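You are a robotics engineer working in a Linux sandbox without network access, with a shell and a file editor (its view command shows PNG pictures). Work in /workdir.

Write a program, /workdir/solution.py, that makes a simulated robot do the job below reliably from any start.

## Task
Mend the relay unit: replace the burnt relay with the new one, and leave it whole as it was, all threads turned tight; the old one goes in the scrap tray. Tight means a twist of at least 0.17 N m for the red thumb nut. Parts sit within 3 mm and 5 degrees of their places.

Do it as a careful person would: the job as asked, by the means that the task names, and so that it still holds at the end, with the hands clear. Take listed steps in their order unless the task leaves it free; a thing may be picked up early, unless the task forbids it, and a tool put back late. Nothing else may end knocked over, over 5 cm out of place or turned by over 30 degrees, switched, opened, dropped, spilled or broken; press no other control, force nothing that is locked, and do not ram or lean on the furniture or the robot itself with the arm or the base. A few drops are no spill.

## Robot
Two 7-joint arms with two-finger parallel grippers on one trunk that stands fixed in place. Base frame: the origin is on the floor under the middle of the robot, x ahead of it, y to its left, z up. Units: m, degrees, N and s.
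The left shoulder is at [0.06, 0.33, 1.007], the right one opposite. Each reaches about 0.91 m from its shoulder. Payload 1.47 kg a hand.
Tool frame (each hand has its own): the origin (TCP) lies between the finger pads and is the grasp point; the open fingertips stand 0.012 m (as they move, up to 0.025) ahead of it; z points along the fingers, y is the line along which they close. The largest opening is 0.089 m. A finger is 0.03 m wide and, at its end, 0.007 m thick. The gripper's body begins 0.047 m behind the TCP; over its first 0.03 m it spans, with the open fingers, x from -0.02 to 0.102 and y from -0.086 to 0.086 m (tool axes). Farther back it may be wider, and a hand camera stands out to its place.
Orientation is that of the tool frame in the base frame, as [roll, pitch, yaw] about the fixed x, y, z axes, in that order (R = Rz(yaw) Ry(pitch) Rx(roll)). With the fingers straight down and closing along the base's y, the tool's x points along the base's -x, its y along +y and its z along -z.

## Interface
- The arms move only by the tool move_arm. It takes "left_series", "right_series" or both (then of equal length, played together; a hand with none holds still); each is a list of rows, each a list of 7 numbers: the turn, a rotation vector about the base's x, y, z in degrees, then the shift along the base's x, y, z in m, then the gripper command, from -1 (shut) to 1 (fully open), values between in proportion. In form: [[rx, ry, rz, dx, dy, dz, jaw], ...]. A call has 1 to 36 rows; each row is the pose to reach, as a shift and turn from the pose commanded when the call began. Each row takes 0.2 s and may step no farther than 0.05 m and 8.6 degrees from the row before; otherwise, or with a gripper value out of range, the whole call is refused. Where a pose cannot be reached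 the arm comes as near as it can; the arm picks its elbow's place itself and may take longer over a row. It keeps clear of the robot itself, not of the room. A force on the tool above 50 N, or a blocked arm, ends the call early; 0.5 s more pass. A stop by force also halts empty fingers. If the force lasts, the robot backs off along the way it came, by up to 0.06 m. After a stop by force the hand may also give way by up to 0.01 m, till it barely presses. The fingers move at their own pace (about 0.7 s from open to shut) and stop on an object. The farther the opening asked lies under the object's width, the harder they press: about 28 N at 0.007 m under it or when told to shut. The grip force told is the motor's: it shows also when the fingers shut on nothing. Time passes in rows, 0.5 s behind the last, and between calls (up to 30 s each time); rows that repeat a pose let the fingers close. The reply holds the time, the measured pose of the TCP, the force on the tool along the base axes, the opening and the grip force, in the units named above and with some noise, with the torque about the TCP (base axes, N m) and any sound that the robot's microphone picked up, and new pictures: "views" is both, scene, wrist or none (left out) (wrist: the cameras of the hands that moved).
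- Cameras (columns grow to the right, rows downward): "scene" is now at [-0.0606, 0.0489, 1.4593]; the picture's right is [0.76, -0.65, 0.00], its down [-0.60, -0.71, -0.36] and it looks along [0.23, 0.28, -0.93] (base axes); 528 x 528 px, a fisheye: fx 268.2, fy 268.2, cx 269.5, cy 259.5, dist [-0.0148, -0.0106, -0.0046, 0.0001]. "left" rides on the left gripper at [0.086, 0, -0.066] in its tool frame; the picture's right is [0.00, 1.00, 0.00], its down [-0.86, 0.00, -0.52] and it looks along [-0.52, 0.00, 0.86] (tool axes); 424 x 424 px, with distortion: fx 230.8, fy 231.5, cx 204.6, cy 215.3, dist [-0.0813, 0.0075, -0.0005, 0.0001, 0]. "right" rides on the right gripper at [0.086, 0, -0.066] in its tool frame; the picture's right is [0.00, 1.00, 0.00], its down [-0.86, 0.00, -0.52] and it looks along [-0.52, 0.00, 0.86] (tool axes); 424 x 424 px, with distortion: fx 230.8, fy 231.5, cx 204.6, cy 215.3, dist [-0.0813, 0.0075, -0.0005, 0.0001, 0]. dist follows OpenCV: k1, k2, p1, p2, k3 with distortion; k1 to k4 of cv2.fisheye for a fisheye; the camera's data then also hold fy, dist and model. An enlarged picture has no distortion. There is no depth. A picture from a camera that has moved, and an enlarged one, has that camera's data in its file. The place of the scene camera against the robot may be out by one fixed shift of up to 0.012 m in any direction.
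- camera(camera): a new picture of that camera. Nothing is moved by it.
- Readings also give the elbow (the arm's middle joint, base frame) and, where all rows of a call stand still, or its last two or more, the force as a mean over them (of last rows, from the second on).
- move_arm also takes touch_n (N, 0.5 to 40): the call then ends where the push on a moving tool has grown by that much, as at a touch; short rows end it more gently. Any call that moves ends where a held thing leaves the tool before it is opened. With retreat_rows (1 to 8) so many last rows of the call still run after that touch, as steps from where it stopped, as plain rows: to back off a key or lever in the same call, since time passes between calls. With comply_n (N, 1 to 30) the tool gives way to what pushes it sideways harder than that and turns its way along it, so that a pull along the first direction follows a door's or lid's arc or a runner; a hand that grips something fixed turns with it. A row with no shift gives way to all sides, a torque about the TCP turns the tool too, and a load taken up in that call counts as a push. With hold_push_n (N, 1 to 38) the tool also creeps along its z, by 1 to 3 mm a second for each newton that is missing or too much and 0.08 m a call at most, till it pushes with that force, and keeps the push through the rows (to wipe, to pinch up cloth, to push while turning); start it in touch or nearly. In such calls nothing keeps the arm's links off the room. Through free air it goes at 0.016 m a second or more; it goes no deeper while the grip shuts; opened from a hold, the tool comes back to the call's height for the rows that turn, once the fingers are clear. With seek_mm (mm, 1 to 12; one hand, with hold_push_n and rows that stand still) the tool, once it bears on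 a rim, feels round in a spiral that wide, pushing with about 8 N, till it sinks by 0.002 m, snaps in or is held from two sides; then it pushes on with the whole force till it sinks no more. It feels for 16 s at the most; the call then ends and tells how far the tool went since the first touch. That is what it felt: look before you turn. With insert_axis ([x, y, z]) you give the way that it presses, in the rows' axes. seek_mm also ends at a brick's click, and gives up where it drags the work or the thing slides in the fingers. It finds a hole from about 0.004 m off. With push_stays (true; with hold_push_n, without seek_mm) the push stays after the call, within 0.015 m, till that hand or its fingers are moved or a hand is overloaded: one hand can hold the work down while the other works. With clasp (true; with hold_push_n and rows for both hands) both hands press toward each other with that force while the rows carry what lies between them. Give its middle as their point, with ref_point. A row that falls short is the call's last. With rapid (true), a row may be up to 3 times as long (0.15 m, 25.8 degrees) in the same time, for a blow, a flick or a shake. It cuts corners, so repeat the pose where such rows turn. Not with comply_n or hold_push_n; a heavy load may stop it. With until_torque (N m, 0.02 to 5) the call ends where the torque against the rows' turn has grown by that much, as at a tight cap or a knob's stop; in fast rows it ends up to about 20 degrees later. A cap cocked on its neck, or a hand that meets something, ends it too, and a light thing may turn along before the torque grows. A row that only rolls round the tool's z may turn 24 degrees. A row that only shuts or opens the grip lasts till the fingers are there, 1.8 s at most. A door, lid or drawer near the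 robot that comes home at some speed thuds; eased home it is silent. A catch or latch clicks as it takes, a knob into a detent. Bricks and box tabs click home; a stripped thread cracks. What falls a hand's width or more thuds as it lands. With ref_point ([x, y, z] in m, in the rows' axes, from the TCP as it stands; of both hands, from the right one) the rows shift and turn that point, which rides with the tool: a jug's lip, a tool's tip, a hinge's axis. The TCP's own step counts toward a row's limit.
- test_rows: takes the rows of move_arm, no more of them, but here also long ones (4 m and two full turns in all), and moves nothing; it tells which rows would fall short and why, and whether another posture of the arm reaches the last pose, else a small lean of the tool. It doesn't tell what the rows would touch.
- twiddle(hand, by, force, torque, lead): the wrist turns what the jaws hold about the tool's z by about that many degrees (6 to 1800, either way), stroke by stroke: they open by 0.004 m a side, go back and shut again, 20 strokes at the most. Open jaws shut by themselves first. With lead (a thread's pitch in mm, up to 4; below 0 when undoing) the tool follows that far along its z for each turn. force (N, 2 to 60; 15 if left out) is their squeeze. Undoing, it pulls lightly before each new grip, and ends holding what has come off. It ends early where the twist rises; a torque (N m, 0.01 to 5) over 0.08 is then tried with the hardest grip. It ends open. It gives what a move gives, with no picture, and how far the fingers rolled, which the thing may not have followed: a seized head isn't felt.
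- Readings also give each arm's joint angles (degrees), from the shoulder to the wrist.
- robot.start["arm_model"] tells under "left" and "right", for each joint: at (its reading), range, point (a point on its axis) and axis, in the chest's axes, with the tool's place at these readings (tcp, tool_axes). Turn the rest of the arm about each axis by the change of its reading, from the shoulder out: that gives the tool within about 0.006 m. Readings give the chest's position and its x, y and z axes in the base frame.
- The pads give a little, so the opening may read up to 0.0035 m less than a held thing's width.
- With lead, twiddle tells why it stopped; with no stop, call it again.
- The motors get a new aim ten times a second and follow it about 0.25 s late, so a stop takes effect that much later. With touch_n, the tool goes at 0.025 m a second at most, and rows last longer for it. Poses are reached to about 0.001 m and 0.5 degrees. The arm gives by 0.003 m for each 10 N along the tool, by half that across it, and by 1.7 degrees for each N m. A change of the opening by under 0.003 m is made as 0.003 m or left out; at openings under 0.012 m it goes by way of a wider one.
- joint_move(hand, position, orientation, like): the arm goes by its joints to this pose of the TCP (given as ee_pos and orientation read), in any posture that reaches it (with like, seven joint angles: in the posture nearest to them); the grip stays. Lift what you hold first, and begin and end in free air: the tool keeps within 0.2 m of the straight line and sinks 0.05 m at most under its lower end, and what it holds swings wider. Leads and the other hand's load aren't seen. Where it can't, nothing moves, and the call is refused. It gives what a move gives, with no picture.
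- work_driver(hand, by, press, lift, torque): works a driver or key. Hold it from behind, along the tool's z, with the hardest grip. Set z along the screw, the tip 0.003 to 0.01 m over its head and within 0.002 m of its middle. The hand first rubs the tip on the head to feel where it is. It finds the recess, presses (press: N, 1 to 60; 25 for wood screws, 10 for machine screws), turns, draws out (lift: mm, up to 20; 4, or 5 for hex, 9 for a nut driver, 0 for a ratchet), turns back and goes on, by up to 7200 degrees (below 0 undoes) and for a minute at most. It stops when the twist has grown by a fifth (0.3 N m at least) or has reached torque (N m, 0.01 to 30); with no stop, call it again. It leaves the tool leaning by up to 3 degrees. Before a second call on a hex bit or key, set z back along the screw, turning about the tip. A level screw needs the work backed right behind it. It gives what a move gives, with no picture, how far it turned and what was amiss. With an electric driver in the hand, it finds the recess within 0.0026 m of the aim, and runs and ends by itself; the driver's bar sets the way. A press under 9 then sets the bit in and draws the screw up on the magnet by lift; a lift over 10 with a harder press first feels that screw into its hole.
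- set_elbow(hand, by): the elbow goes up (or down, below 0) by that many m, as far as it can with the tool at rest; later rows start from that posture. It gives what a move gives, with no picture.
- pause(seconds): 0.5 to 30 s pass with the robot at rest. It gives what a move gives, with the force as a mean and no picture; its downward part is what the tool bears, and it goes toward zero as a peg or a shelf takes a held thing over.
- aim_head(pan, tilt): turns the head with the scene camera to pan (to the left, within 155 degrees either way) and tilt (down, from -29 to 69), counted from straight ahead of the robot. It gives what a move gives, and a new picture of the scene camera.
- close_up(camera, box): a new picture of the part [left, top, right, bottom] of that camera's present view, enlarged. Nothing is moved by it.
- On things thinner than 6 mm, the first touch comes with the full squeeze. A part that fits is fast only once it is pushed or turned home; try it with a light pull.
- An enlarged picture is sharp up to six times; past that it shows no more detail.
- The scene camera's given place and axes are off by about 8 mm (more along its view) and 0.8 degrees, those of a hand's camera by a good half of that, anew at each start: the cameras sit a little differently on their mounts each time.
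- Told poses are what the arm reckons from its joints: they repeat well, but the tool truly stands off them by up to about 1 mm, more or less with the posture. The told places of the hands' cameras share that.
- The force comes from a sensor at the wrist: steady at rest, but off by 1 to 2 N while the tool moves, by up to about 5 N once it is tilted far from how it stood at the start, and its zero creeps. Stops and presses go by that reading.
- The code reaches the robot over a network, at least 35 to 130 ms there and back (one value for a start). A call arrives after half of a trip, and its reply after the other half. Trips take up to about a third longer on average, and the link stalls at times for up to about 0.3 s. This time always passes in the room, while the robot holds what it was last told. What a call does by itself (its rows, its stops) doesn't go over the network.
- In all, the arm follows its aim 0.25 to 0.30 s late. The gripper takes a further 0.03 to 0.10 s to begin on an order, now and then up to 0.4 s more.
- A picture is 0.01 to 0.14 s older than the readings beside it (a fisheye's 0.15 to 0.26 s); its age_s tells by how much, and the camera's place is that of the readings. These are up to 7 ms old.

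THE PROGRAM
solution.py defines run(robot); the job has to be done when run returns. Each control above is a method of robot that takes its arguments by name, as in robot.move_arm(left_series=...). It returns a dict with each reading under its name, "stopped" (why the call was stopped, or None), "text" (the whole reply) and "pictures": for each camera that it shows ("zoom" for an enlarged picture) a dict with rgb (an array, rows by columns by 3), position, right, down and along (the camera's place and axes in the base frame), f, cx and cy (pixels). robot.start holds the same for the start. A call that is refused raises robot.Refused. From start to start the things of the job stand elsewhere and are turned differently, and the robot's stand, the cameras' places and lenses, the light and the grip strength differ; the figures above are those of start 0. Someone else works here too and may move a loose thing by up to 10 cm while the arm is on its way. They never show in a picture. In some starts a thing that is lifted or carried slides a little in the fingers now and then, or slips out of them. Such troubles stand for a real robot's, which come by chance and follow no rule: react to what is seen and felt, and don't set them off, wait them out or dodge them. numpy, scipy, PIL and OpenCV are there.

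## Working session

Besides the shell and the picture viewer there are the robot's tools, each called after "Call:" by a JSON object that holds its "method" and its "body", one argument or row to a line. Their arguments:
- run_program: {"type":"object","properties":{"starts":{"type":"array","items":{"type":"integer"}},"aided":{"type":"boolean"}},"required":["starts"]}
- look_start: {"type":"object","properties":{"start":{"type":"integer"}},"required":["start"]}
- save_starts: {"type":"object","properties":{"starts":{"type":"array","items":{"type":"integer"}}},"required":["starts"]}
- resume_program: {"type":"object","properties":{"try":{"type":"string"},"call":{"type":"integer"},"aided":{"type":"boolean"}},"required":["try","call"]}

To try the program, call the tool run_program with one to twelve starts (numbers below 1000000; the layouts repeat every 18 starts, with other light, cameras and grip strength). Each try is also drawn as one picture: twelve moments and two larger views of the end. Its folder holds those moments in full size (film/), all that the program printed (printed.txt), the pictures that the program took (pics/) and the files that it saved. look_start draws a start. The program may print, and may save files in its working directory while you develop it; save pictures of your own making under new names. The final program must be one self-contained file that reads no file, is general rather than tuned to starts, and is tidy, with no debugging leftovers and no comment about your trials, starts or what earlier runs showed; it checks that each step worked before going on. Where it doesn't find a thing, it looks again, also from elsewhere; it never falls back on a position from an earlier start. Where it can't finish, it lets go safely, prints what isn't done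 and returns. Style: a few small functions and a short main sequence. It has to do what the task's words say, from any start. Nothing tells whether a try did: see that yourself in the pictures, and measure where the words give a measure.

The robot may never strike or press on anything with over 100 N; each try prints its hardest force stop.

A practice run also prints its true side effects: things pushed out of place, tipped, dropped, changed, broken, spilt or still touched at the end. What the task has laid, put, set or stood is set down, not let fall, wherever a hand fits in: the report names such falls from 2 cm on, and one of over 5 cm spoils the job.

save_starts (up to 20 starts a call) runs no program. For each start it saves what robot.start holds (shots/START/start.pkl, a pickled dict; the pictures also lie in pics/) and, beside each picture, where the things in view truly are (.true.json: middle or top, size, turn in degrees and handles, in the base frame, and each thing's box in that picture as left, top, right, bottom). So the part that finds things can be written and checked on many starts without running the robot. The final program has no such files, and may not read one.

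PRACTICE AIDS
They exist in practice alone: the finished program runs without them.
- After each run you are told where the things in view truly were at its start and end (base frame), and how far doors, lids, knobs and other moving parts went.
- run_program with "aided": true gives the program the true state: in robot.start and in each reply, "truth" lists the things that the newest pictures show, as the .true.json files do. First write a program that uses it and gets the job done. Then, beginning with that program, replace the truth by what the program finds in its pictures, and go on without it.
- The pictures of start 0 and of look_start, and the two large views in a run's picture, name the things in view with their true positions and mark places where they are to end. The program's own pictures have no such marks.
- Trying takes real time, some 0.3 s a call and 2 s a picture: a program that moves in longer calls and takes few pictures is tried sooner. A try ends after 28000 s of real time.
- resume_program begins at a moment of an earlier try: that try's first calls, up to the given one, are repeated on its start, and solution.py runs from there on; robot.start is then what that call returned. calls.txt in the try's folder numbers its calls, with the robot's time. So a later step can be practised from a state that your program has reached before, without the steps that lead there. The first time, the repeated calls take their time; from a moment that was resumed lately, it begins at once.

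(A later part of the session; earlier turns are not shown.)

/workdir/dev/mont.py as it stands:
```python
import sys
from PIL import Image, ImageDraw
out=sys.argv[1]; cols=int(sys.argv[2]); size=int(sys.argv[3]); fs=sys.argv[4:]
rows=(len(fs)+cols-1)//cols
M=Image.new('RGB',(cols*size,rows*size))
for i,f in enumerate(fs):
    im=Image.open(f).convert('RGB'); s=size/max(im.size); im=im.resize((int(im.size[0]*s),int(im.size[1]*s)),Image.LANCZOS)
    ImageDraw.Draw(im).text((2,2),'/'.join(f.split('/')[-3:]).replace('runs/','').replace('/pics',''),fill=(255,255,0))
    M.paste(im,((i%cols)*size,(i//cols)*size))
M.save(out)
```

```bash
cd /workdir; cat dev/src/d_job.py; cat dev/build.sh; cat dev/tl.py; ls dev runs
```

```text
# ---------------------------------------------------------------- the steps
# Each looks first, returns true if it finds its work done, and else does the next piece of it.

def spread_arms(site):
    """Bring the right hand out of the way, and the left one away from the wall."""
    site.right.go([0.42, -0.27, BENCH + 0.35])
    site.left.go([NEAREST_HIGH, 0.15, BENCH + 0.35])
    site.rest(site.right)
    return True


def find_unit(site):
    """Find the unit, and measure it and the left camera's mount by looking from several sides and by touch."""
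    arm = site.left
    arm.mount = np.zeros(6)
    studs, view = find_nuts(site)
    site.measure(studs)
    site.remap(view)
    sightings = [(*sight_nut(arm, studs[index]), index) for index in (0, 1)]
    arm.opening = 0.07
    for index, yaw in ((1, 130), (1, 5), (0, 5), (0, 65), (0, 130)):
        site.travel(arm, studs[index] + 0.05 * Z, (yaw, 0, 0))
        sightings.append((*sight_nut(arm, studs[index]), index))
    rise = feel_top(site) - COVER_TOP
    if abs(rise) > 0.014:
        raise Trouble('the top of the unit was not felt')
    arm.mount, studs = solve_mount(sightings, [stud + rise * Z for stud in studs])
    site.measure(studs)
    return True


def nut_rise(site, index):
    """How far the nut on a stud stands over its seat, or None if there's none."""
    arm, stud = site.left, site.studs[index]
    arm.opening = 0.038
    site.travel(arm, stud + 0.05 * Z, (NUT_YAW, 0, 0))
    pose, score = fit(NUT, [arm.look(stud, 0.03)], Pose(stud + 0.003 * Z, turn(0)), [Z])
    site.nut_on[index] = score > 0.4
    return pose.pos[2] - stud[2] if site.nut_on[index] else None


def twiddle(site, stud, rise, yaw, by, **options):
    """Turn a nut in runs that each begin at that yaw, till something stops it; returns what that was."""
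    arm, seated = site.left, stud[2] + NUT.grip
    if arm.feel(seated + max(rise, 0), 4, 0.004):
        raise Trouble('the fingers met the nut')
    for _ in range(3600 // abs(by)):
        arm.go(at_height(stud, max(arm.pos[2], seated)), (yaw, 0, 0))
        lead = PITCH_MM if by > 0 else -PITCH_MM
        stopped = arm.note(arm.robot.twiddle(hand=arm.side, by=by, force=30, lead=lead, **options))
        if stopped:
            return stopped
    return ''


def clear_cover(site, view):
    """Take a loose nut off the top of the cover; false if there's none."""
    top = paint(0 * view.masks['red'], view.project(placed(1.1 * COVER.body, site.cover_seat) + 0.01 * Z), 1)
    for point in blobs(NUT, view, site.level + NUT_LEVEL, top * site.searchable(view, NUT)):
        pose = inspect(site, NUT, point)
        if pose and pose.pos[2] > site.level + RELAY_TOP:
            move_aside(site, NUT, pose)
            return True
    return False


def take_nut_off(site, index):
    arm, stud = site.left, site.studs[index]
    view = survey(site)
    rise = nut_rise(site, index)
    if rise is None:
        return not clear_cover(site, view)
    if 'come off' not in twiddle(site, stud, rise, NUT_YAW, -900):
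        arm.release()
        return False
    arm.grip(NUT, Pose(arm.pos - NUT.grip * Z, turn(0)))
    if arm.feel(stud[2] + 0.017 + NUT.grip, 5, 0.002):
        arm.release()
        return False
    attitude = (arm.wound(stud, arm.attitude[0] - 50), 0, 0)
    put(site, arm, site.free_spot(arm, (-0.065, 0.125 * (1 - 2 * index)), attitude, 0.025), attitude)
    return False


def lift_cover(site, top):
    """Take the cover, whose top was felt at that height, from the unit to the bench."""
    site.cover = Pose(site.cover_seat.pos + max(top - COVER_TOP, 0) * Z, site.cover_seat.rot)
    spot = site.free_spot(site.left, (-0.09, 0.01), site.across, 0.04, 0.12)
    grasp = Grasp(site.left, COVER.grip * Z, site.across, WIDEST - 0.01)
    take(site, COVER, site.cover, grasp, site.level + 0.109 - site.cover.pos[2])
    put(site, site.left, spot, site.across)


def take_cover_off(site):
    survey(site)
    top = feel_top(site)
    if top < RELAY_TOP + 0.003:
        return True
    lift_cover(site, top)
    return False


def find_burnt_socket(site):
    """Which relay is burnt; its neighbours show which way round the new one goes in."""
    arm, top = site.left, filled(box(0.02, 0.02, 0.0125, 0.0125), 0.002)
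    arm.opening = 0.07
    site.travel(arm, site.at(0, 0.03 - 0.02 * (site.troubles % 3), 0.15), site.across)
    view = arm.look(site.at(0, 0, RELAY_TOP), 0.075)
    burnt, *sound = sorted(site.relays, key=lambda pose: np.median(view.read('bright', placed(top, pose))))
    if view.read('sooty', placed(top, burnt)).mean() < 0.3 or view.read('orange', placed(top, sound[0])).mean() < 0.3:
        raise Trouble('the relays are not to be seen')
    site.socket, site.relays = Pose(burnt.pos, keyed(view, sound[0]).rot), sound
    return True


def scrap_old_relay(site):
    arm, tray = site.left, find(site, TRAY)
    if abs(feel_top(site) - RELAY_TOP) < 0.003:
        take(site, BURNT, site.socket, Grasp(arm, BURNT.grip * Z, site.across, 0.046), 0.02)
    else:
        pose = inspect(site, BURNT, tray.pos) or find(site, BURNT)
        if np.all(np.abs(local(pose.pos, tray)) < [0.042, 0.032, 0.022]):
            return True
        pick(site, BURNT, pose, any_grasp(site, BURNT, pose, [arm]))
    floor = placed(filled(0.8 * TRAY.body * [1, 1, 0]), tray)
    put(site, arm, tray.pos, (WORK_YAW, *arm.attitude[1:]), floor)
    return False


def plug_in_new_relay(site):
    arm = site.left
    height = bring(site, NEW, site.socket)
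    if not seat(arm, height, 0.008):
        raise Trouble('the new relay does not find its socket')
    arm.feel(height - 0.03, 25)
    if not arm.feel(arm.pos[2] + 0.01, 8, 0.0006):
        raise Trouble('the new relay does not hold')
    arm.feel(height - 0.03, 20)
    arm.release()
    return abs(feel_top(site) - RELAY_TOP) < 0.002


def put_cover_on(site):
    top = feel_top(site)
    if abs(top - COVER_TOP) < 0.002:
        site.cover = site.cover_seat
        return True
    if top > COVER_TOP:
        survey(site)
        lift_cover(site, top)
    if not seat(site.left, bring(site, COVER, site.cover_seat)):
        raise Trouble('the cover does not go over the studs')
    site.left.release()
    return False


def put_nut_on(site, index):
    arm, stud = site.left, site.studs[index]
    survey(site)
    rise = nut_rise(site, index)
    if rise is None:
        if not seat(arm, bring(site, NUT, Pose(stud + THREAD_LENGTH * Z, turn(NUT_YAW + 45)))):
            raise Trouble('the nut does not go onto its stud')
        arm.go(arm.pos, (NUT_YAW - 60, 0, 0), hold_push_n=4)
        if not arm.feel(arm.pos[2] + 0.01, 6, 0.0006):
            raise Trouble('the nut does not catch its thread')
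        arm.release()
        return False
    tight = 'torque' in twiddle(site, stud, rise, NUT_YAW + NUT_RUN, NUT_RUN, torque=TIGHT)
    arm.release()
    rise = nut_rise(site, index) if tight else None
    return rise is not None and rise < 0.0015


def set_down(site, arm):
    """Put the load on a free place, or failing that on whatever lies under it."""
    attitude = (arm.attitude[0], min(arm.attitude[1], 20), arm.attitude[2])
    try:
        put(site, arm, site.free_spot(arm, (-0.1, -0.05), attitude, 0.03, 0.12 * (arm.load is COVER)), attitude)
    except Trouble:
        if arm.load:
            arm.feel(site.level + FINGERTIP, step=0.002)
        arm.release()


def let_go(site):
    """Set down what a hand still holds, unless it's stuck, and get the hands clear."""
    for arm in (site.left, site.right):
        if arm.load and not arm.feel(arm.pos[2] + 0.015, 8, 0.004):
            set_down(site, arm)
        elif arm.pos[2] < site.level + 0.12:
            arm.release()
    if site.right.pos[2] < site.level + 0.25:
        site.rest(site.right)


def withdraw(site):
    let_go(site)
    if site.left.pos[2] < site.level + 0.25:
        site.rest(site.left)
    return True


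def attempt(site, step, *arguments):
    """Go on with a step till it finds its work done; after trouble, let go and look again."""
    troubled, site.troubles = False, 0
    for _ in range(12):
        try:
            if troubled:
                let_go(site)
            troubled = False
            if step(site, *arguments):
                return True
        except (Trouble, site.left.robot.Refused) as trouble:
            print(f'{trouble}; looking again')
            troubled, site.troubles = True, site.troubles + 1
    return False


STEPS = [('make room for the arms', spread_arms),
         ('find the unit', find_unit),
         ('stand the new relay up', make_ready, NEW),
         ('take the left nut off', take_nut_off, 0),
         ('take the right nut off', take_nut_off, 1),
         ('take the cover off', take_cover_off),
         ('find the burnt relay', find_burnt_socket),
         ('put the burnt relay in the scrap tray', scrap_old_relay),
         ('plug the new relay in', plug_in_new_relay),
         ('put the cover on', put_cover_on),
         ('tighten the left nut', put_nut_on, 0),
         ('tighten the right nut', put_nut_on, 1),
         ('see that the burnt relay is still in the tray', scrap_old_relay)]


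def run(robot):
    site = Site(robot)
    for number, (_, *step) in enumerate(STEPS):
        if not attempt(site, *step):
            print('Not done:', '; '.join(name for name, *_ in STEPS[number:]))
            break
    else:
        print('The relay unit is mended.')
    attempt(site, withdraw)
#!/bin/bash
# build.sh final | build.sh [drops dict]
cd /workdir
if [ "$1" = final ]; then cat dev/src/*.py > solution.py; else cat dev/src/*.py dev/wrap.py > solution.py; [ -n "$1" ] && echo "_DROPS = $1" >> solution.py; fi
python3 -m py_compile solution.py && python3 -m pyflakes solution.py 2>/dev/null | grep -v "_sys\|_pickle" ; wc -l solution.py
import sys,glob,pickle,time,importlib.util
import numpy as np, cv2
from PIL import Image
np.set_printoptions(suppress=True,precision=4,linewidth=200)
src=''.join(open(f).read() for f in sorted(glob.glob('/workdir/dev/src/*.py')))
exec(compile(src,'src','exec'),globals())
def load(f): return pickle.load(open(f,'rb'))
def btint(d):
    rgb=load(glob.glob(d+'/*survey.pkl')[0])['pic']['rgb'].astype(float); t=tint_of(rgb); return np.median(t[(t<0.75)&(rgb[...,1]>50)])
def draw(view,items,size=300,colour=None):
    im=view.picture['rgb'].copy()
    if colour: im=(im*0.6+view.masks[colour][...,None]*100).astype(np.uint8)
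    for pts,c in items:
        h=cv2.convexHull((view.project(pts)*16).astype(np.int32)); cv2.polylines(im,[h],True,c,1,cv2.LINE_AA,4)
    return cv2.resize(im,(size,size),interpolation=cv2.INTER_AREA)
def sheet(ims,cols,name='dev/m.png'):
    while len(ims)%cols: ims.append(np.zeros_like(ims[0]))
    Image.fromarray(np.vstack([np.hstack(ims[i:i+cols]) for i in range(0,len(ims),cols)])).save('/workdir/'+name)
dev:
brief.sh
build.sh
ed.py
elb.py
exp3.py
exp4.py
exp5.py
geo.py
kin.py
lg.sh
lib.py
lib2.py
m.png
m2.png
m3.png
m_left0.png
m_left1.png
m_right0.png
m_right1.png
m_scene0.png
m_scene1.png
mont.py
mounts.pkl
old
pr.sh
solution_v1.py
src
t_cal.py
t_col.py
t_elbow.py
t_elbow2.py
t_hand.py
t_ik.py
t_map.py
t_pose.py
t_reg.py
t_rel.py
t_site.py
t_start.py
t_tint.py
t_tip.py
t_tip2.py
t_x.py
tl.py
v1
wrap.py

runs:
002_start0
003_start0
004_start0
005_start0
006_start0
006_start14
006_start15
006_start2
007_start1
007_start10
007_start11
007_start13
007_start17
007_start3
007_start4
007_start5
007_start6
007_start7
007_start8
007_start9
008_start11
008_start15
008_start3
008_start5
008_start8
008_start9
009_start11
009_start15
009_start3
009_start5
009_start8
009_start9
010_start11
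010_start15
010_start3
010_start5
010_start8
010_start9
011_start18
011_start19
011_start20
011_start22
011_start24
011_start25
011_start28
011_start30
011_start31
011_start32
011_start34
011_start35
012_start21
012_start23
012_start26
012_start27
012_start28
012_start29
012_start30
012_start33
012_start35
012_start36
012_start38
012_start52
013_start21
014_start0
014_start1
014_start11
014_start13
014_start14
014_start16
014_start17
014_start4
014_start6
014_start7
```

```bash
cd /workdir; cat dev/wrap.py dev/lg.sh dev/brief.sh dev/t_map.py; for s in 4 11 6 13; do echo == $s; grep -v '^ ' runs/014_start$s/printed.txt | head -40; done
```

```text
# ---- development wrapper
import sys as _sys, pickle as _pickle, time as _time
_run = run
_DROPS = {}      # kind name -> (chance per loaded call, most)
class _Proxy:
    def __init__(s, robot):
        s._r = robot; s.start = robot.start; s.Refused = robot.Refused; s._f = open('log.txt', 'w'); s._n = 0; s._t = 0
        s._rng = np.random.default_rng(int(robot.start['pictures']['left']['rgb'].sum())); s._dropped = {}; s._elbow = 0
    def note(s, *a):
        s._f.write('      # ' + ' '.join(str(x) for x in a) + '\n'); s._f.flush()
    def _drop(s, side, kw):
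        arm = next(a for a in _arms if a.side == side); key = side + '_series'; rows = kw[key]
        if not arm.load or 'hold_push_n' in kw or kw.get('touch_n', 9) < 4.5 or arm.load.name not in _DROPS: return None
        chance, most = _DROPS[arm.load.name]
        if s._dropped.get(arm.load.name, 0) >= most or s._rng.random() > chance * len(rows) / 20: return None
        s._dropped[arm.load.name] = s._dropped.get(arm.load.name, 0) + 1
        k = int(s._rng.integers(len(rows))) + 1; wide = 2 * (arm.gap + 0.02) / WIDEST - 1
        s._r.move_arm(**{key: rows[:k]})
        r = s._r.move_arm(**{key: [[0] * 6 + [wide]]})
        print('INJECTED drop of', arm.load.name, 'at', r[side + '_ee_pos'], 'row', k, 'of', len(rows))
        s._r.move_arm(**{key: [[0] * 5 + [0.03, wide]]})
        r = dict(s._r.move_arm(**{key: [[0] * 6 + [-1]]})); r['stopped'] = 'the held thing left the tool'
        return r
    def __getattr__(s, name):
        def call(**kw):
            f = _sys._getframe(1); chain = []
            while f and f.f_code.co_name != 'run':
                if f.f_code.co_name not in ('play', 'follow', 'stay', 'go', 'attempt', '<listcomp>'): chain.append(f.f_code.co_name)
                f = f.f_back
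            s._n += 1
            side = 'right' if 'right_series' in kw or kw.get('hand') == 'right' or kw.get('camera') == 'right' else 'left'
            opt = {k: (len(v) if k.endswith('series') else v) for k, v in kw.items() if k not in ('hand', 'camera', 'like', 'box', 'position', 'orientation')}
            try:
                r = (name == 'move_arm' and s._drop(side, kw)) or getattr(s._r, name)(**kw)
            except Exception as e:
                s.note('REFUSED', name, opt, e); raise
            s._t = r.get('t', s._t)
            line = f"{s._n} t{s._t} {'<'.join(chain[:4])} {name} {opt}"
            if side + '_ee_pos' in r and name != 'close_up':
                e = (Rotation.from_euler('xyz', r[side + '_orientation'], degrees=True) * Arm.DOWN).as_euler('ZYX', degrees=True).round().astype(int).tolist()
                line += f" {r[side+'_ee_pos']} {e} gap {r[side+'_finger_gap']} F{r[side+'_contact_force']}"
                s._elbow = max(s._elbow, r['left_elbow'][1])
                extra = [l for l in r['text'].split('\n') if not l.startswith(('left_', 'right_', 'chest', 'head', 't: ', 'hardest press')) and 'joints allow' not in l and 'stops so far' not in l]
                if extra: line += ' || ' + ' | '.join(extra)
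                line += f" JOINTS {np.round(r[side+'_joint angles']).astype(int).tolist()} elbow {r[side+'_elbow']}"
            for cam, p in r.get('pictures', {}).items():
                from PIL import Image
                tag = f"{s._n:04d}_{chain[1] if len(chain) > 1 else 'x'}"
                Image.fromarray(p['rgb']).save(tag + '.jpg', quality=92)
                _pickle.dump(dict(pic=p, truth=r.get('truth'), arms={a.side: dict(pos=a.pose.pos, rot=a.pose.rot.as_matrix(), mount=a.mount, gains=a.gains, gap=a.gap) for a in _arms}), open(tag + '.pkl', 'wb'))
                if r.get('truth'):
                    line += ' TRUTH ' + '; '.join(f"{t['name']} {t.get('centre')} {t.get('yaw')} {t.get('tilt', '')}" for t in r['truth'] if any(k in t['name'] for k in ('thumb nut', 'relay', 'scrap tray')) and 'leaflet' not in t['name'] and 'centre' in t)
            s._f.write(line + '\n'); s._f.flush()
            return r
        return call
_arms = []
def _fmt(x):
    if isinstance(x, Pose): return f"P({np.round(x.pos, 4).tolist()},yaw {yaw_of(x):.0f},tip {tipped(x):.0f})"
    if isinstance(x, Grasp): return f"G({x.arm.side},{np.round(x.offset * 1e3, 1).tolist()},{np.round(x.attitude).tolist()},{x.opening:.3f})"
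    if isinstance(x, np.ndarray): return str(np.round(x, 4).tolist())
    if isinstance(x, (tuple, list)): return '(' + ','.join(_fmt(y) for y in x) + ')'
    if isinstance(x, (float, np.floating)): return f'{x:.4f}'
    if isinstance(x, Kind): return x.name
    return str(x)[:60]
def run(robot):
    import warnings; warnings.simplefilter('ignore')
    p = _Proxy(robot); g = globals()
    init = Arm.__init__
    def new_init(self, *a): init(self, *a); _arms.append(self)
    Arm.__init__ = new_init
    def traced(name):
        fn = g[name]
        def w(*a, **k):
            r = fn(*a, **k)
            if name != 'fit' or _sys._getframe(1).f_code.co_name != 'best_pose':
                p.note(name, next((x.name for x in a if isinstance(x, Kind)), ''), '->', _fmt(r))
            return r
        w.__code__ = w.__code__.replace(co_name='play'); g[name] = w
    for name in _TRACED:
        if name in g: traced(name)
    def logged_print(*a):
        p.note('PRINT', *a); _sys.stdout.write(f't{p._t} ' + ' '.join(str(x) for x in a) + '\n')
    g['print'] = logged_print
    robot.aim_head(pan=12, tilt=50)
    t0 = _time.process_time()
    _run(p)
    logged_print('calls', p._n, 'cpu', round(_time.process_time() - t0), 'elbow y', p._elbow)
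_TRACED = ['fit', 'best_pose', 'plan_grasp', 'solve_mount', 'feel_top', 'nut_rise', 'seat', 'bring']
#!/bin/bash
# lg.sh dir t0 t1 [width]
awk -v a=$2 -v b=$3 '{ if ($2 ~ /^t[0-9]/) t=substr($2,2)+0; if (t>=a && t<=b) print }' /workdir/runs/$1/log.txt | sed -e "s/ TRUTH.*//" -e "s/ JOINTS.*//" -e "s/ move_arm//" -e "s/'left_series': /L/; s/'right_series': /R/; s/; the commanded pose .*//; s/ close_up {}//; s/ (left hand)//; s/: the force on the tool changed by as much as was asked/ touch/; s/'//g; s/, /,/g" | cut -c1-${4:-200}
#!/bin/bash
# brief.sh dir t0 t1 [width]: only notes, grips, stops
/workdir/dev/lg.sh $1 $2 $3 ${4:-170} | grep -E "#|grip<|stopped|twiddle|leant|\|\||jaws<release" | grep -v -E "# fit nut|# solve_mount" | sed -e 's/^ *# /  #/' -e 's/ F\[[^]]*\]//' 
from tl import *
class FakeRobot:
    def __init__(s,i): s.start=load(f'shots/{i%18}/start.pkl')
def site_for(f):
    D=load(f); a=D['arms']['left']; i=int(f.split('start')[1].split('/')[0])
    site=Site(FakeRobot(i)); site.left.mount=a['mount']; site.left.bench_tint=a['tint']
    U=UNITS[i%18]; site.measure([np.array([U[0],U[1]+s*0.067,0.814]) for s in (1,-1)])
    view=View(D['pic'],a['mount'],colour_masks(D['pic']['rgb'],a['tint']))
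    return site,view,D
UNITS=[(.6,.15),(.6,.15),(.6,.1),(.6,.15),(.65,.1),(.55,.1),(.6,.1),(.7,.1),(.6,.1),(.65,.1),(.55,.1),(.65,.2),(.65,.1),(.6,.1),(.6,.15),(.65,.2),(.6,.2),(.55,.1)]
def map_image(site,marks=()):
    h=site.heights(0)-0.74; im=cv2.applyColorMap(np.uint8(np.clip(np.sqrt(np.maximum(h,0)/0.3),0,1)*255),cv2.COLORMAP_TURBO)[...,::-1].copy()
    im[site.bench==0]//=2
    for p in marks: cv2.circle(im,tuple(int(c) for c in site.cells(p)),4,(255,255,255),-1)
    return im
if __name__=='__main__':
    ims=[]
    for f in sys.argv[1:]:
        site,view,D=site_for(f); site.remap(view); site.relays=[site.relays[0],site.relays[2]]; site.cover=None; L=site.left
        found={K.name:[(p-site.unit.pos)[:2].round(3).tolist() for p in blobs(K,view,0.755,site.searchable(view,K))] for K in (NEW,TRAY,NUT,BURNT,COVER)}
        sp=[tipping_spot(site,L,NEW),site.free_spot(L,(-.09,.01),site.across,0.04,0.12)]+[site.free_spot(L,(-0.065,y),(300,0,0),0.025) for y in (0.125,-0.125)]
        print(f[5:],{k:v for k,v in found.items() if v})
        ims+=[cv2.resize(view.picture['rgb'],(380,380),interpolation=cv2.INTER_AREA)[:260],map_image(site,sp)]
    sheet(ims,4)
== 4
t594.1 INJECTED drop of cover at [0.6497, 0.0996, 0.8618] row 14 of 17
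t600.7 the cover slipped out of the fingers; looking again
t685.8 INJECTED drop of burnt relay at [0.659, 0.1667, 0.8733] row 8 of 21
t691.0 the burnt relay slipped out of the fingers; looking again
t803.4 the new relay is no longer where it was; looking again
t1009.8 INJECTED drop of new relay at [0.4994, 0.0284, 0.7735] row 1 of 3
t1013.7 the new relay slipped out of the fingers; looking again
t1261.4 the new relay will not stand up; looking again
t1508.9 the new relay will not stand up; looking again
t1754.5 the new relay will not stand up; looking again
t2000.4 the new relay will not stand up; looking again
t2245.4 the new relay will not stand up; looking again
t2492.9 the new relay will not stand up; looking again
t2736.8 the new relay will not stand up; looking again
t2981.9 the new relay will not stand up; looking again
t3227.2 the new relay will not stand up; looking again
t3477.3 the new relay will not stand up; looking again
t3477.3 Not done: plug the new relay in; put the cover on; tighten the left nut; tighten the right nut; see that the burnt relay is still in the tray
t3483.6 calls 2029 cpu 168 elbow y 0.327
== 11
t738.8 INJECTED drop of new relay at [0.6366, 0.1967, 0.8523] row 13 of 16
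t745.3 the new relay slipped out of the fingers; looking again
t1001.4 the new relay will not stand up; looking again
t1252.8 the new relay will not stand up; looking again
t1433.2 the fingers missed the new relay; looking again
t1712.2 the new relay will not stand up; looking again
t1992.1 the new relay will not stand up; looking again
t2271.6 the new relay will not stand up; looking again
t2549.4 the new relay will not stand up; looking again
t2828.2 the new relay will not stand up; looking again
t3107.4 the new relay will not stand up; looking again
t3390.6 the new relay will not stand up; looking again
t3670.8 the new relay will not stand up; looking again
t3670.8 Not done: plug the new relay in; put the cover on; tighten the left nut; tighten the right nut; see that the burnt relay is still in the tray
t3678.6 calls 1963 cpu 160 elbow y 0.362
== 6
t81.1 INJECTED drop of new relay at [0.5007, 0.0539, 0.8003] row 17 of 19
t88.3 the new relay slipped out of the fingers; looking again
t120.2 the new relay slipped out of the fingers; looking again
t147.1 the new relay slipped out of the fingers; looking again
t729.7 INJECTED drop of cover at [0.601, 0.1009, 0.8367] row 7 of 17
t734.7 the cover slipped out of the fingers; looking again
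t825.0 INJECTED drop of burnt relay at [0.6032, 0.123, 0.8724] row 5 of 24
t829.8 the burnt relay slipped out of the fingers; looking again
t882.0 the burnt relay is no longer where it was; looking again
t939.7 the burnt relay is no longer where it was; looking again
t996.6 the burnt relay is no longer where it was; looking again
t1054.2 the burnt relay is no longer where it was; looking again
t1111.3 the burnt relay is no longer where it was; looking again
t1168.8 the burnt relay is no longer where it was; looking again
t1226.9 the burnt relay is no longer where it was; looking again
t1284.0 the burnt relay is no longer where it was; looking again
t1341.0 the burnt relay is no longer where it was; looking again
t1397.8 the burnt relay is no longer where it was; looking again
t1455.0 the burnt relay is no longer where it was; looking again
t1455.0 Not done: put the burnt relay in the scrap tray; plug the new relay in; put the cover on; tighten the left nut; tighten the right nut; see that the burnt relay is still in the tray
t1463.1 calls 608 cpu 54 elbow y 0.3331
== 13
t588.1 INJECTED drop of cover at [0.5439, 0.1149, 0.8645] row 6 of 16
t593.5 the cover slipped out of the fingers; looking again
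t645.3 INJECTED drop of burnt relay at [0.5994, 0.0984, 0.8075] row 3 of 6
t651.6 the burnt relay slipped out of the fingers; looking again
t773.2 INJECTED drop of new relay at [0.5992, 0.0983, 0.8048] row 24 of 35
t782.8 the new relay slipped out of the fingers; looking again
t937.2 the cover is not to be seen; looking again
t989.8 the cover is not to be seen; looking again
t1046.2 the cover is not to be seen; looking again
t1103.0 the cover is not to be seen; looking again
t1159.5 the cover is not to be seen; looking again
t1217.4 the cover is not to be seen; looking again
t1270.2 the cover is not to be seen; looking again
t1321.8 the cover is not to be seen; looking again
t1373.6 the cover is not to be seen; looking again
t1426.9 the cover is not to be seen; looking again
t1481.7 the cover is not to be seen; looking again
t1534.7 the cover is not to be seen; looking again
t1534.7 Not done: put the cover on; tighten the left nut; tighten the right nut; see that the burnt relay is still in the tray
t1540.3 calls 683 cpu 26 elbow y 0.3612
```

```bash
cd /workdir; dev/brief.sh 014_start4 950 1120 220 | head -70; echo; dev/brief.sh 014_start11 730 830 220 | head -60
```

```text
368 t956.4 feel<put<move_aside<make_ready {L25,touch_n: 2.5} [0.5002,0.029,0.7714] [75,0,0] gap 0.0281 || stopped in row 11 touch
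369 t957.3 jaws<release<put<move_aside {L1} [0.5001,0.029,0.7714] [75,0,0] gap 0.0399
  #best_pose new relay -> (P([0.5001,0.029,0.7538],yaw 74,tip 90),0.7240)
  #plan_grasp new relay -> None
  #plan_grasp new relay -> G(left,[0.0,0.0,17.5],[74.0,0.0,0.0],0.046)
  #fit new relay -> (P([0.4996,0.0291,0.7538],yaw 74,tip 90),0.8685)
384 t980.2 jaws<grip<take<pick {L1} [0.4995,0.029,0.7714] [75,0,0] gap 0.0281
388 t987.0 feel<put<move_aside<make_ready {L25,touch_n: 2.5} [0.4996,0.029,0.7717] [75,0,0] gap 0.0281 || stopped in row 11 touch
389 t988.0 jaws<release<put<move_aside {L1} [0.4996,0.029,0.7718] [75,0,0] gap 0.0399
  #best_pose new relay -> (P([0.4999,0.0287,0.7538],yaw 75,tip 90),0.7213)
  #plan_grasp new relay -> None
  #plan_grasp new relay -> G(left,[0.0,0.0,17.5],[75.0,0.0,0.0],0.046)
  #fit new relay -> (P([0.4996,0.0289,0.7538],yaw 75,tip 90),0.8693)
404 t1009.8 jaws<grip<take<pick {L1} [0.4996,0.0285,0.7715] [75,0,0] gap 0.0281
  #PRINT INJECTED drop of new relay at [0.4994,0.0284,0.7735] row 1 of 3
  #PRINT the new relay slipped out of the fingers; looking again
406 t1014.6 jaws<release<let_go {L1} [0.4997,0.0288,0.8041] [75,0,0] gap 0.0119
  #best_pose new relay -> (P([0.4981,0.0294,0.7538],yaw 75,tip 90),0.7194)
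  #plan_grasp new relay -> None
  #plan_grasp new relay -> G(left,[0.0,0.0,17.5],[75.0,0.0,0.0],0.046)
  #fit new relay -> (P([0.4982,0.0292,0.7538],yaw 75,tip 90),0.8629)
421 t1037.4 jaws<grip<take<pick {L1} [0.4981,0.0294,0.7711] [75,0,0] gap 0.0281
425 t1044.4 feel<put<move_aside<make_ready {L25,touch_n: 2.5} [0.5,0.0291,0.7715] [75,0,0] gap 0.0281 || stopped in row 12 touch
426 t1045.3 jaws<release<put<move_aside {L1} [0.4999,0.0291,0.7714] [75,0,0] gap 0.0399
  #best_pose new relay -> (P([0.4998,0.0291,0.7538],yaw 75,tip 90),0.7236)
  #plan_grasp new relay -> None
  #plan_grasp new relay -> G(left,[0.0,0.0,17.5],[75.0,0.0,0.0],0.046)
  #fit new relay -> (P([0.5002,0.0292,0.7538],yaw 75,tip 90),0.8538)
441 t1067.9 jaws<grip<take<pick {L1} [0.5002,0.0292,0.7714] [75,0,0] gap 0.0281
445 t1074.8 feel<put<move_aside<make_ready {L25,touch_n: 2.5} [0.5001,0.0287,0.7711] [75,0,0] gap 0.0281 || stopped in row 11 touch
446 t1075.7 jaws<release<put<move_aside {L1} [0.5,0.0288,0.771] [75,0,0] gap 0.0399
  #best_pose new relay -> (P([0.5,0.0286,0.7538],yaw 75,tip 90),0.7148)
  #plan_grasp new relay -> None
  #plan_grasp new relay -> G(left,[0.0,0.0,17.5],[75.0,0.0,0.0],0.046)
  #fit new relay -> (P([0.5,0.0286,0.7538],yaw 75,tip 90),0.8661)
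461 t1098.6 jaws<grip<take<pick {L1} [0.5,0.0283,0.7715] [75,0,0] gap 0.0281
465 t1105.6 feel<put<move_aside<make_ready {L25,touch_n: 2.5} [0.4999,0.0291,0.7713] [75,0,0] gap 0.0281 || stopped in row 12 touch
466 t1106.5 jaws<release<put<move_aside {L1} [0.4999,0.0291,0.7713] [75,0,0] gap 0.0399

  #best_pose new relay -> (P([0.4991,0.152,0.7645],yaw 75,tip 0),0.8152)
  #plan_grasp new relay -> G(left,[0.0,0.0,17.5],[75.0,0.0,0.0],0.046)
  #fit new relay -> (P([0.4987,0.1517,0.7645],yaw 75,tip 0),0.8788)
222 t737.5 jaws<grip<take<pick {L1} [0.4989,0.1515,0.7819] [75,0,0] gap 0.0279
  #PRINT INJECTED drop of new relay at [0.6366,0.1967,0.8523] row 13 of 16
  #PRINT the new relay slipped out of the fingers; looking again
  #best_pose new relay -> (P([0.6009,0.2104,0.754],yaw -101,tip 90),0.7090)
  #plan_grasp new relay -> G(left,[0.0,0.0,17.5],[2.0,0.0,0.0],0.060)
  #fit new relay -> (P([0.6008,0.2099,0.754],yaw -101,tip 90),0.8382)
238 t768.2 jaws<grip<take<pick {L1} [0.6014,0.2099,0.7718] [2,0,0] gap 0.0403
243 t780.6 feel<put<move_aside<make_ready {L25,touch_n: 2.5} [0.4993,0.1409,0.7718] [177,0,0] gap 0.0403 || stopped in row 12 touch
244 t781.6 jaws<release<put<move_aside {L1} [0.4993,0.1409,0.7718] [177,0,0] gap 0.0521
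  #best_pose new relay -> (P([0.4986,0.1464,0.754],yaw 77,tip 90),0.7619)
  #plan_grasp new relay -> None
  #plan_grasp new relay -> G(left,[0.0,0.0,17.5],[77.0,0.0,0.0],0.046)
  #fit new relay -> (P([0.4983,0.1464,0.754],yaw 77,tip 90),0.8772)
259 t805.7 jaws<grip<take<pick {L1} [0.4984,0.1461,0.7713] [77,0,0] gap 0.0279
263 t812.8 feel<put<move_aside<make_ready {L25,touch_n: 2.5} [0.5001,0.1411,0.7714] [75,0,0] gap 0.0279 || stopped in row 11 touch
264 t813.9 jaws<release<put<move_aside {L1} [0.5001,0.1411,0.7714] [75,0,0] gap 0.0399
  #best_pose new relay -> (P([0.4992,0.1414,0.754],yaw 76,tip 90),0.7463)
  #plan_grasp new relay -> None
  #plan_grasp new relay -> G(left,[0.0,0.0,17.5],[76.0,0.0,0.0],0.046)
```

```bash
cd /workdir; ls runs/014_start4/ | grep -E '^03[6-9]' ; ls runs/014_start11 | grep -E '^02[4-5]'; ls runs/014_start6 | grep -E '^03[0-4]'; ls runs/014_start13 | grep -E '^03[0-6]'; dev/brief.sh 014_start6 820 900 220
```

```text
0361_pick.jpg
0361_pick.pkl
0373_survey.jpg
0373_survey.pkl
0377_inspect.jpg
0377_inspect.pkl
0379_inspect.jpg
0379_inspect.pkl
0381_pick.jpg
0381_pick.pkl
0393_survey.jpg
0393_survey.pkl
0397_inspect.jpg
0397_inspect.pkl
0399_inspect.jpg
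0399_inspect.pkl
0248_survey.jpg
0248_survey.pkl
0252_inspect.jpg
0252_inspect.pkl
0254_inspect.jpg
0254_inspect.pkl
0256_pick.jpg
0256_pick.pkl
0300_inspect.jpg
0300_inspect.pkl
0302_inspect.jpg
0302_inspect.pkl
0304_pick.jpg
0304_pick.pkl
0309_survey.jpg
0309_survey.pkl
0313_inspect.jpg
0313_inspect.pkl
0315_inspect.jpg
0315_inspect.pkl
0321_inspect.jpg
0321_inspect.pkl
0323_inspect.jpg
0323_inspect.pkl
0326_survey.jpg
0326_survey.pkl
0330_inspect.jpg
0330_inspect.pkl
0332_inspect.jpg
0332_inspect.pkl
0334_pick.jpg
0334_pick.pkl
0339_survey.jpg
0339_survey.pkl
0343_inspect.jpg
0343_inspect.pkl
0345_inspect.jpg
0345_inspect.pkl
0300_inspect.jpg
0300_inspect.pkl
0302_inspect.jpg
0302_inspect.pkl
0305_survey.jpg
0305_survey.pkl
0309_inspect.jpg
0309_inspect.pkl
0311_inspect.jpg
0311_inspect.pkl
0313_inspect.jpg
0313_inspect.pkl
0315_inspect.jpg
0315_inspect.pkl
0318_survey.jpg
0318_survey.pkl
0322_inspect.jpg
0322_inspect.pkl
0324_inspect.jpg
0324_inspect.pkl
0331_survey.jpg
0331_survey.pkl
0335_inspect.jpg
0335_inspect.pkl
0337_inspect.jpg
0337_inspect.pkl
0340_survey.jpg
0340_survey.pkl
0344_inspect.jpg
0344_inspect.pkl
0346_inspect.jpg
0346_inspect.pkl
0349_survey.jpg
0349_survey.pkl
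0353_inspect.jpg
0353_inspect.pkl
0355_inspect.jpg
0355_inspect.pkl
0362_survey.jpg
0362_survey.pkl
0366_inspect.jpg
0366_inspect.pkl
0368_inspect.jpg
0368_inspect.pkl
274 t823.2 jaws<grip<take<scrap_old_relay {L1} [0.6007,0.1004,0.8064] [90,0,0] gap 0.0281
275 t825.0 feel<take<scrap_old_relay {L6,touch_n: 30} [0.6007,0.1006,0.8263] [90,0,0] gap 0.0281 || heard: pop
  #PRINT INJECTED drop of burnt relay at [0.6032,0.123,0.8724] row 5 of 24
  #PRINT the burnt relay slipped out of the fingers; looking again
  #best_pose tray -> (P([0.6246,0.3413,0.7523],yaw 69,tip 0),0.5206)
  #feel_top  -> 0.0520
  #best_pose burnt relay -> (P([0.5282,0.1429,0.7553],yaw -164,tip 90),0.5104)
  #best_pose burnt relay -> (P([0.5281,0.1482,0.7519],yaw -164,tip 95),0.6478)
  #plan_grasp burnt relay -> G(left,[4.8,-3.1,22.9],[16.0,-4.0,14.0],0.038)
  #fit burnt relay -> (P([0.5434,0.1508,0.7519],yaw -164,tip 95),0.3307)
  #PRINT the burnt relay is no longer where it was; looking again
305 t882.9 jaws<release<let_go {L1} [0.5323,0.1446,0.8297] [16,-4,14] gap 0.0384
  #best_pose tray -> (P([0.6246,0.3412,0.7523],yaw 69,tip 0),0.5278)
```

```bash
cd /workdir; python3 dev/mont.py dev/m.png 3 450 runs/014_start4/0373_survey.jpg runs/014_start11/0248_survey.jpg runs/014_start13/0331_survey.jpg runs/014_start6/0300_inspect.jpg runs/014_start6/0302_inspect.jpg runs/014_start6/0304_pick.jpg runs/014_start13/0335_inspect.jpg runs/014_start13/0337_inspect.jpg runs/014_start6/0309_survey.jpg
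```

```text
(no output)
```

View /workdir/dev/m.png

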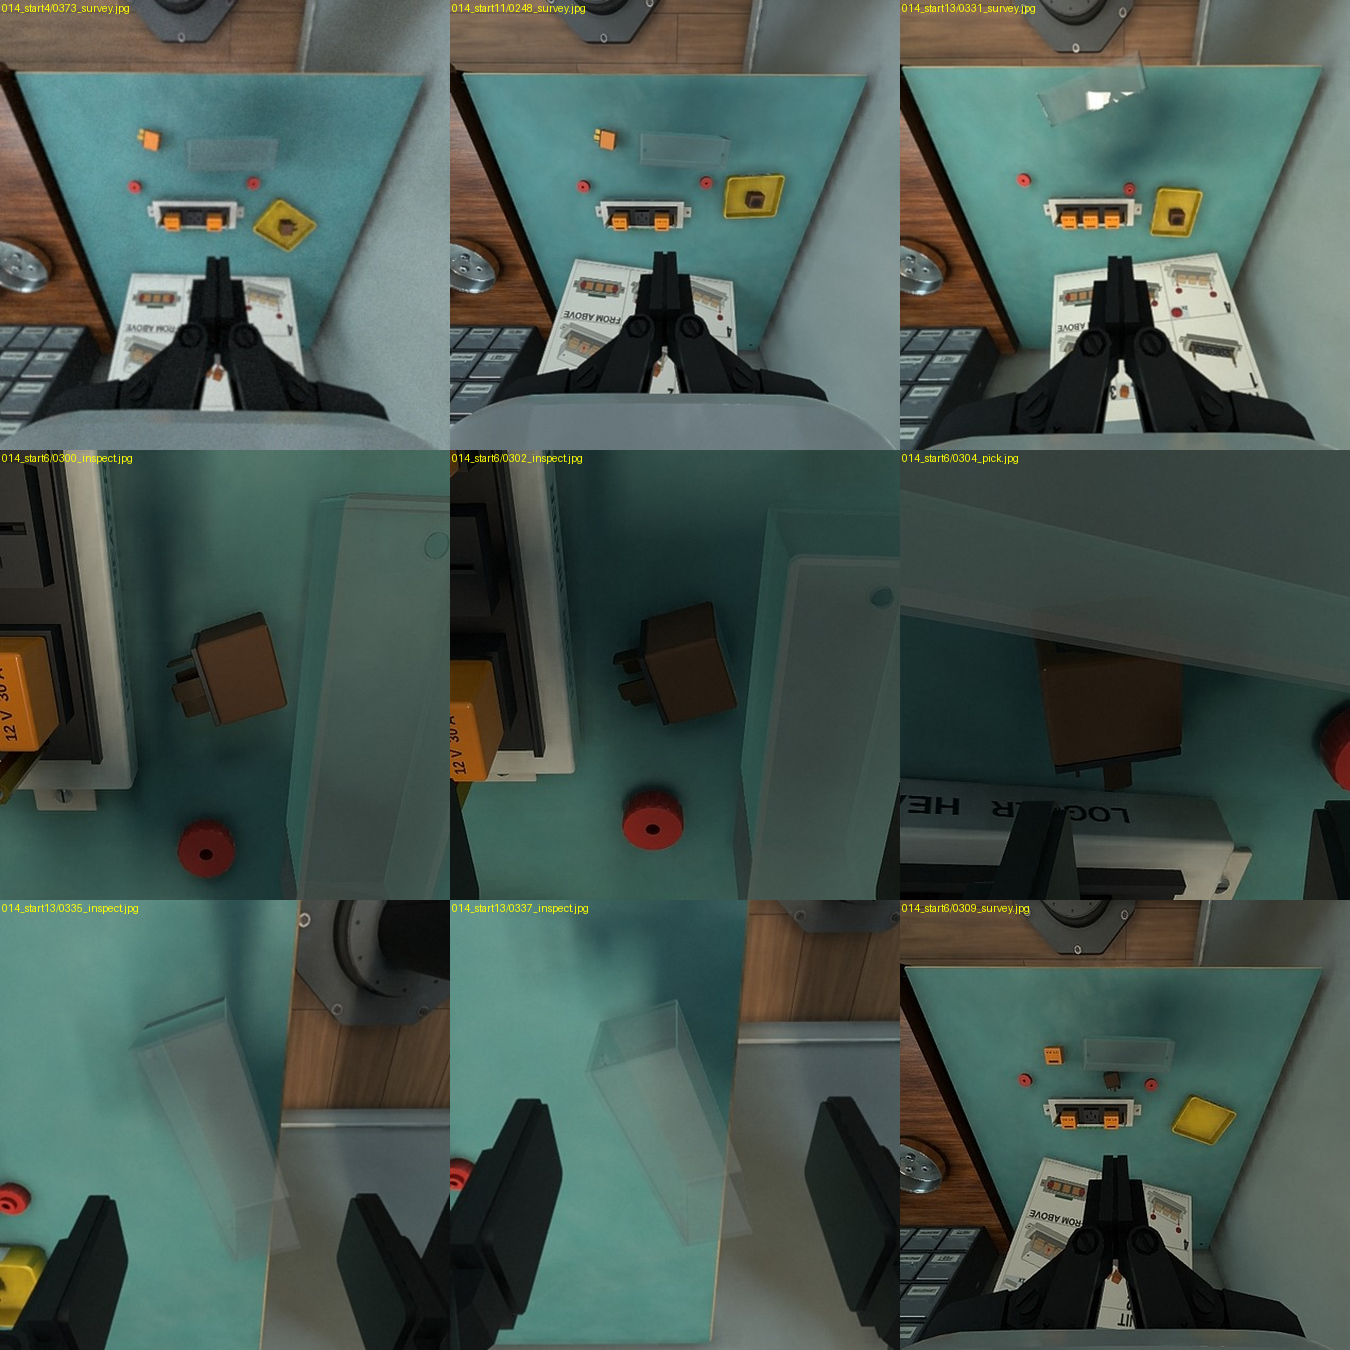

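```bash
cd /workdir; for d in runs/0{07,08,09,10,11,12,14}_*; do grep -B1 -H 'slipped' $d/printed.txt 2>/dev/null | awk '/INJECTED/{inj=1;next} /slipped/{ if(!inj) print; inj=0 }' ; done | cut -c1-120; ls runs/014_start13/film; tail -5 runs/014_start13/printed.txt | cut -c1-300
```

```text
runs/008_start11/printed.txt:t666.5 the new relay slipped out of the fingers; looking again
runs/008_start15/printed.txt:t926.1 the nut slipped out of the fingers; looking again
runs/010_start15/printed.txt:t74.4 the new relay slipped out of the fingers; looking again
runs/010_start15/printed.txt:t1027.4 the nut slipped out of the fingers; looking again
runs/010_start8/printed.txt:t746.2 the new relay slipped out of the fingers; looking again
runs/012_start23/printed.txt:t810.8 the cover slipped out of the fingers; looking again
runs/012_start30/printed.txt:t73.0 the new relay slipped out of the fingers; looking again
runs/014_start14/printed.txt:t80.7 the new relay slipped out of the fingers; looking again
runs/014_start6/printed.txt:t120.2 the new relay slipped out of the fingers; looking again
runs/014_start6/printed.txt:t147.1 the new relay slipped out of the fingers; looking again
00_0s.png
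01_34s.png
02_61s.png
03_99s.png
04_129s.png
05_320s.png
06_502s.png
07_691s.png
08_860s.png
09_1177s.png
10_1374s.png
11_1540s.png
t1426.9 the cover is not to be seen; looking again
t1481.7 the cover is not to be seen; looking again
t1534.7 the cover is not to be seen; looking again
t1534.7 Not done: put the cover on; tighten the left nut; tighten the right nut; see that the burnt relay is still in the tray
t1540.3 calls 683 cpu 26 elbow y 0.3612
```

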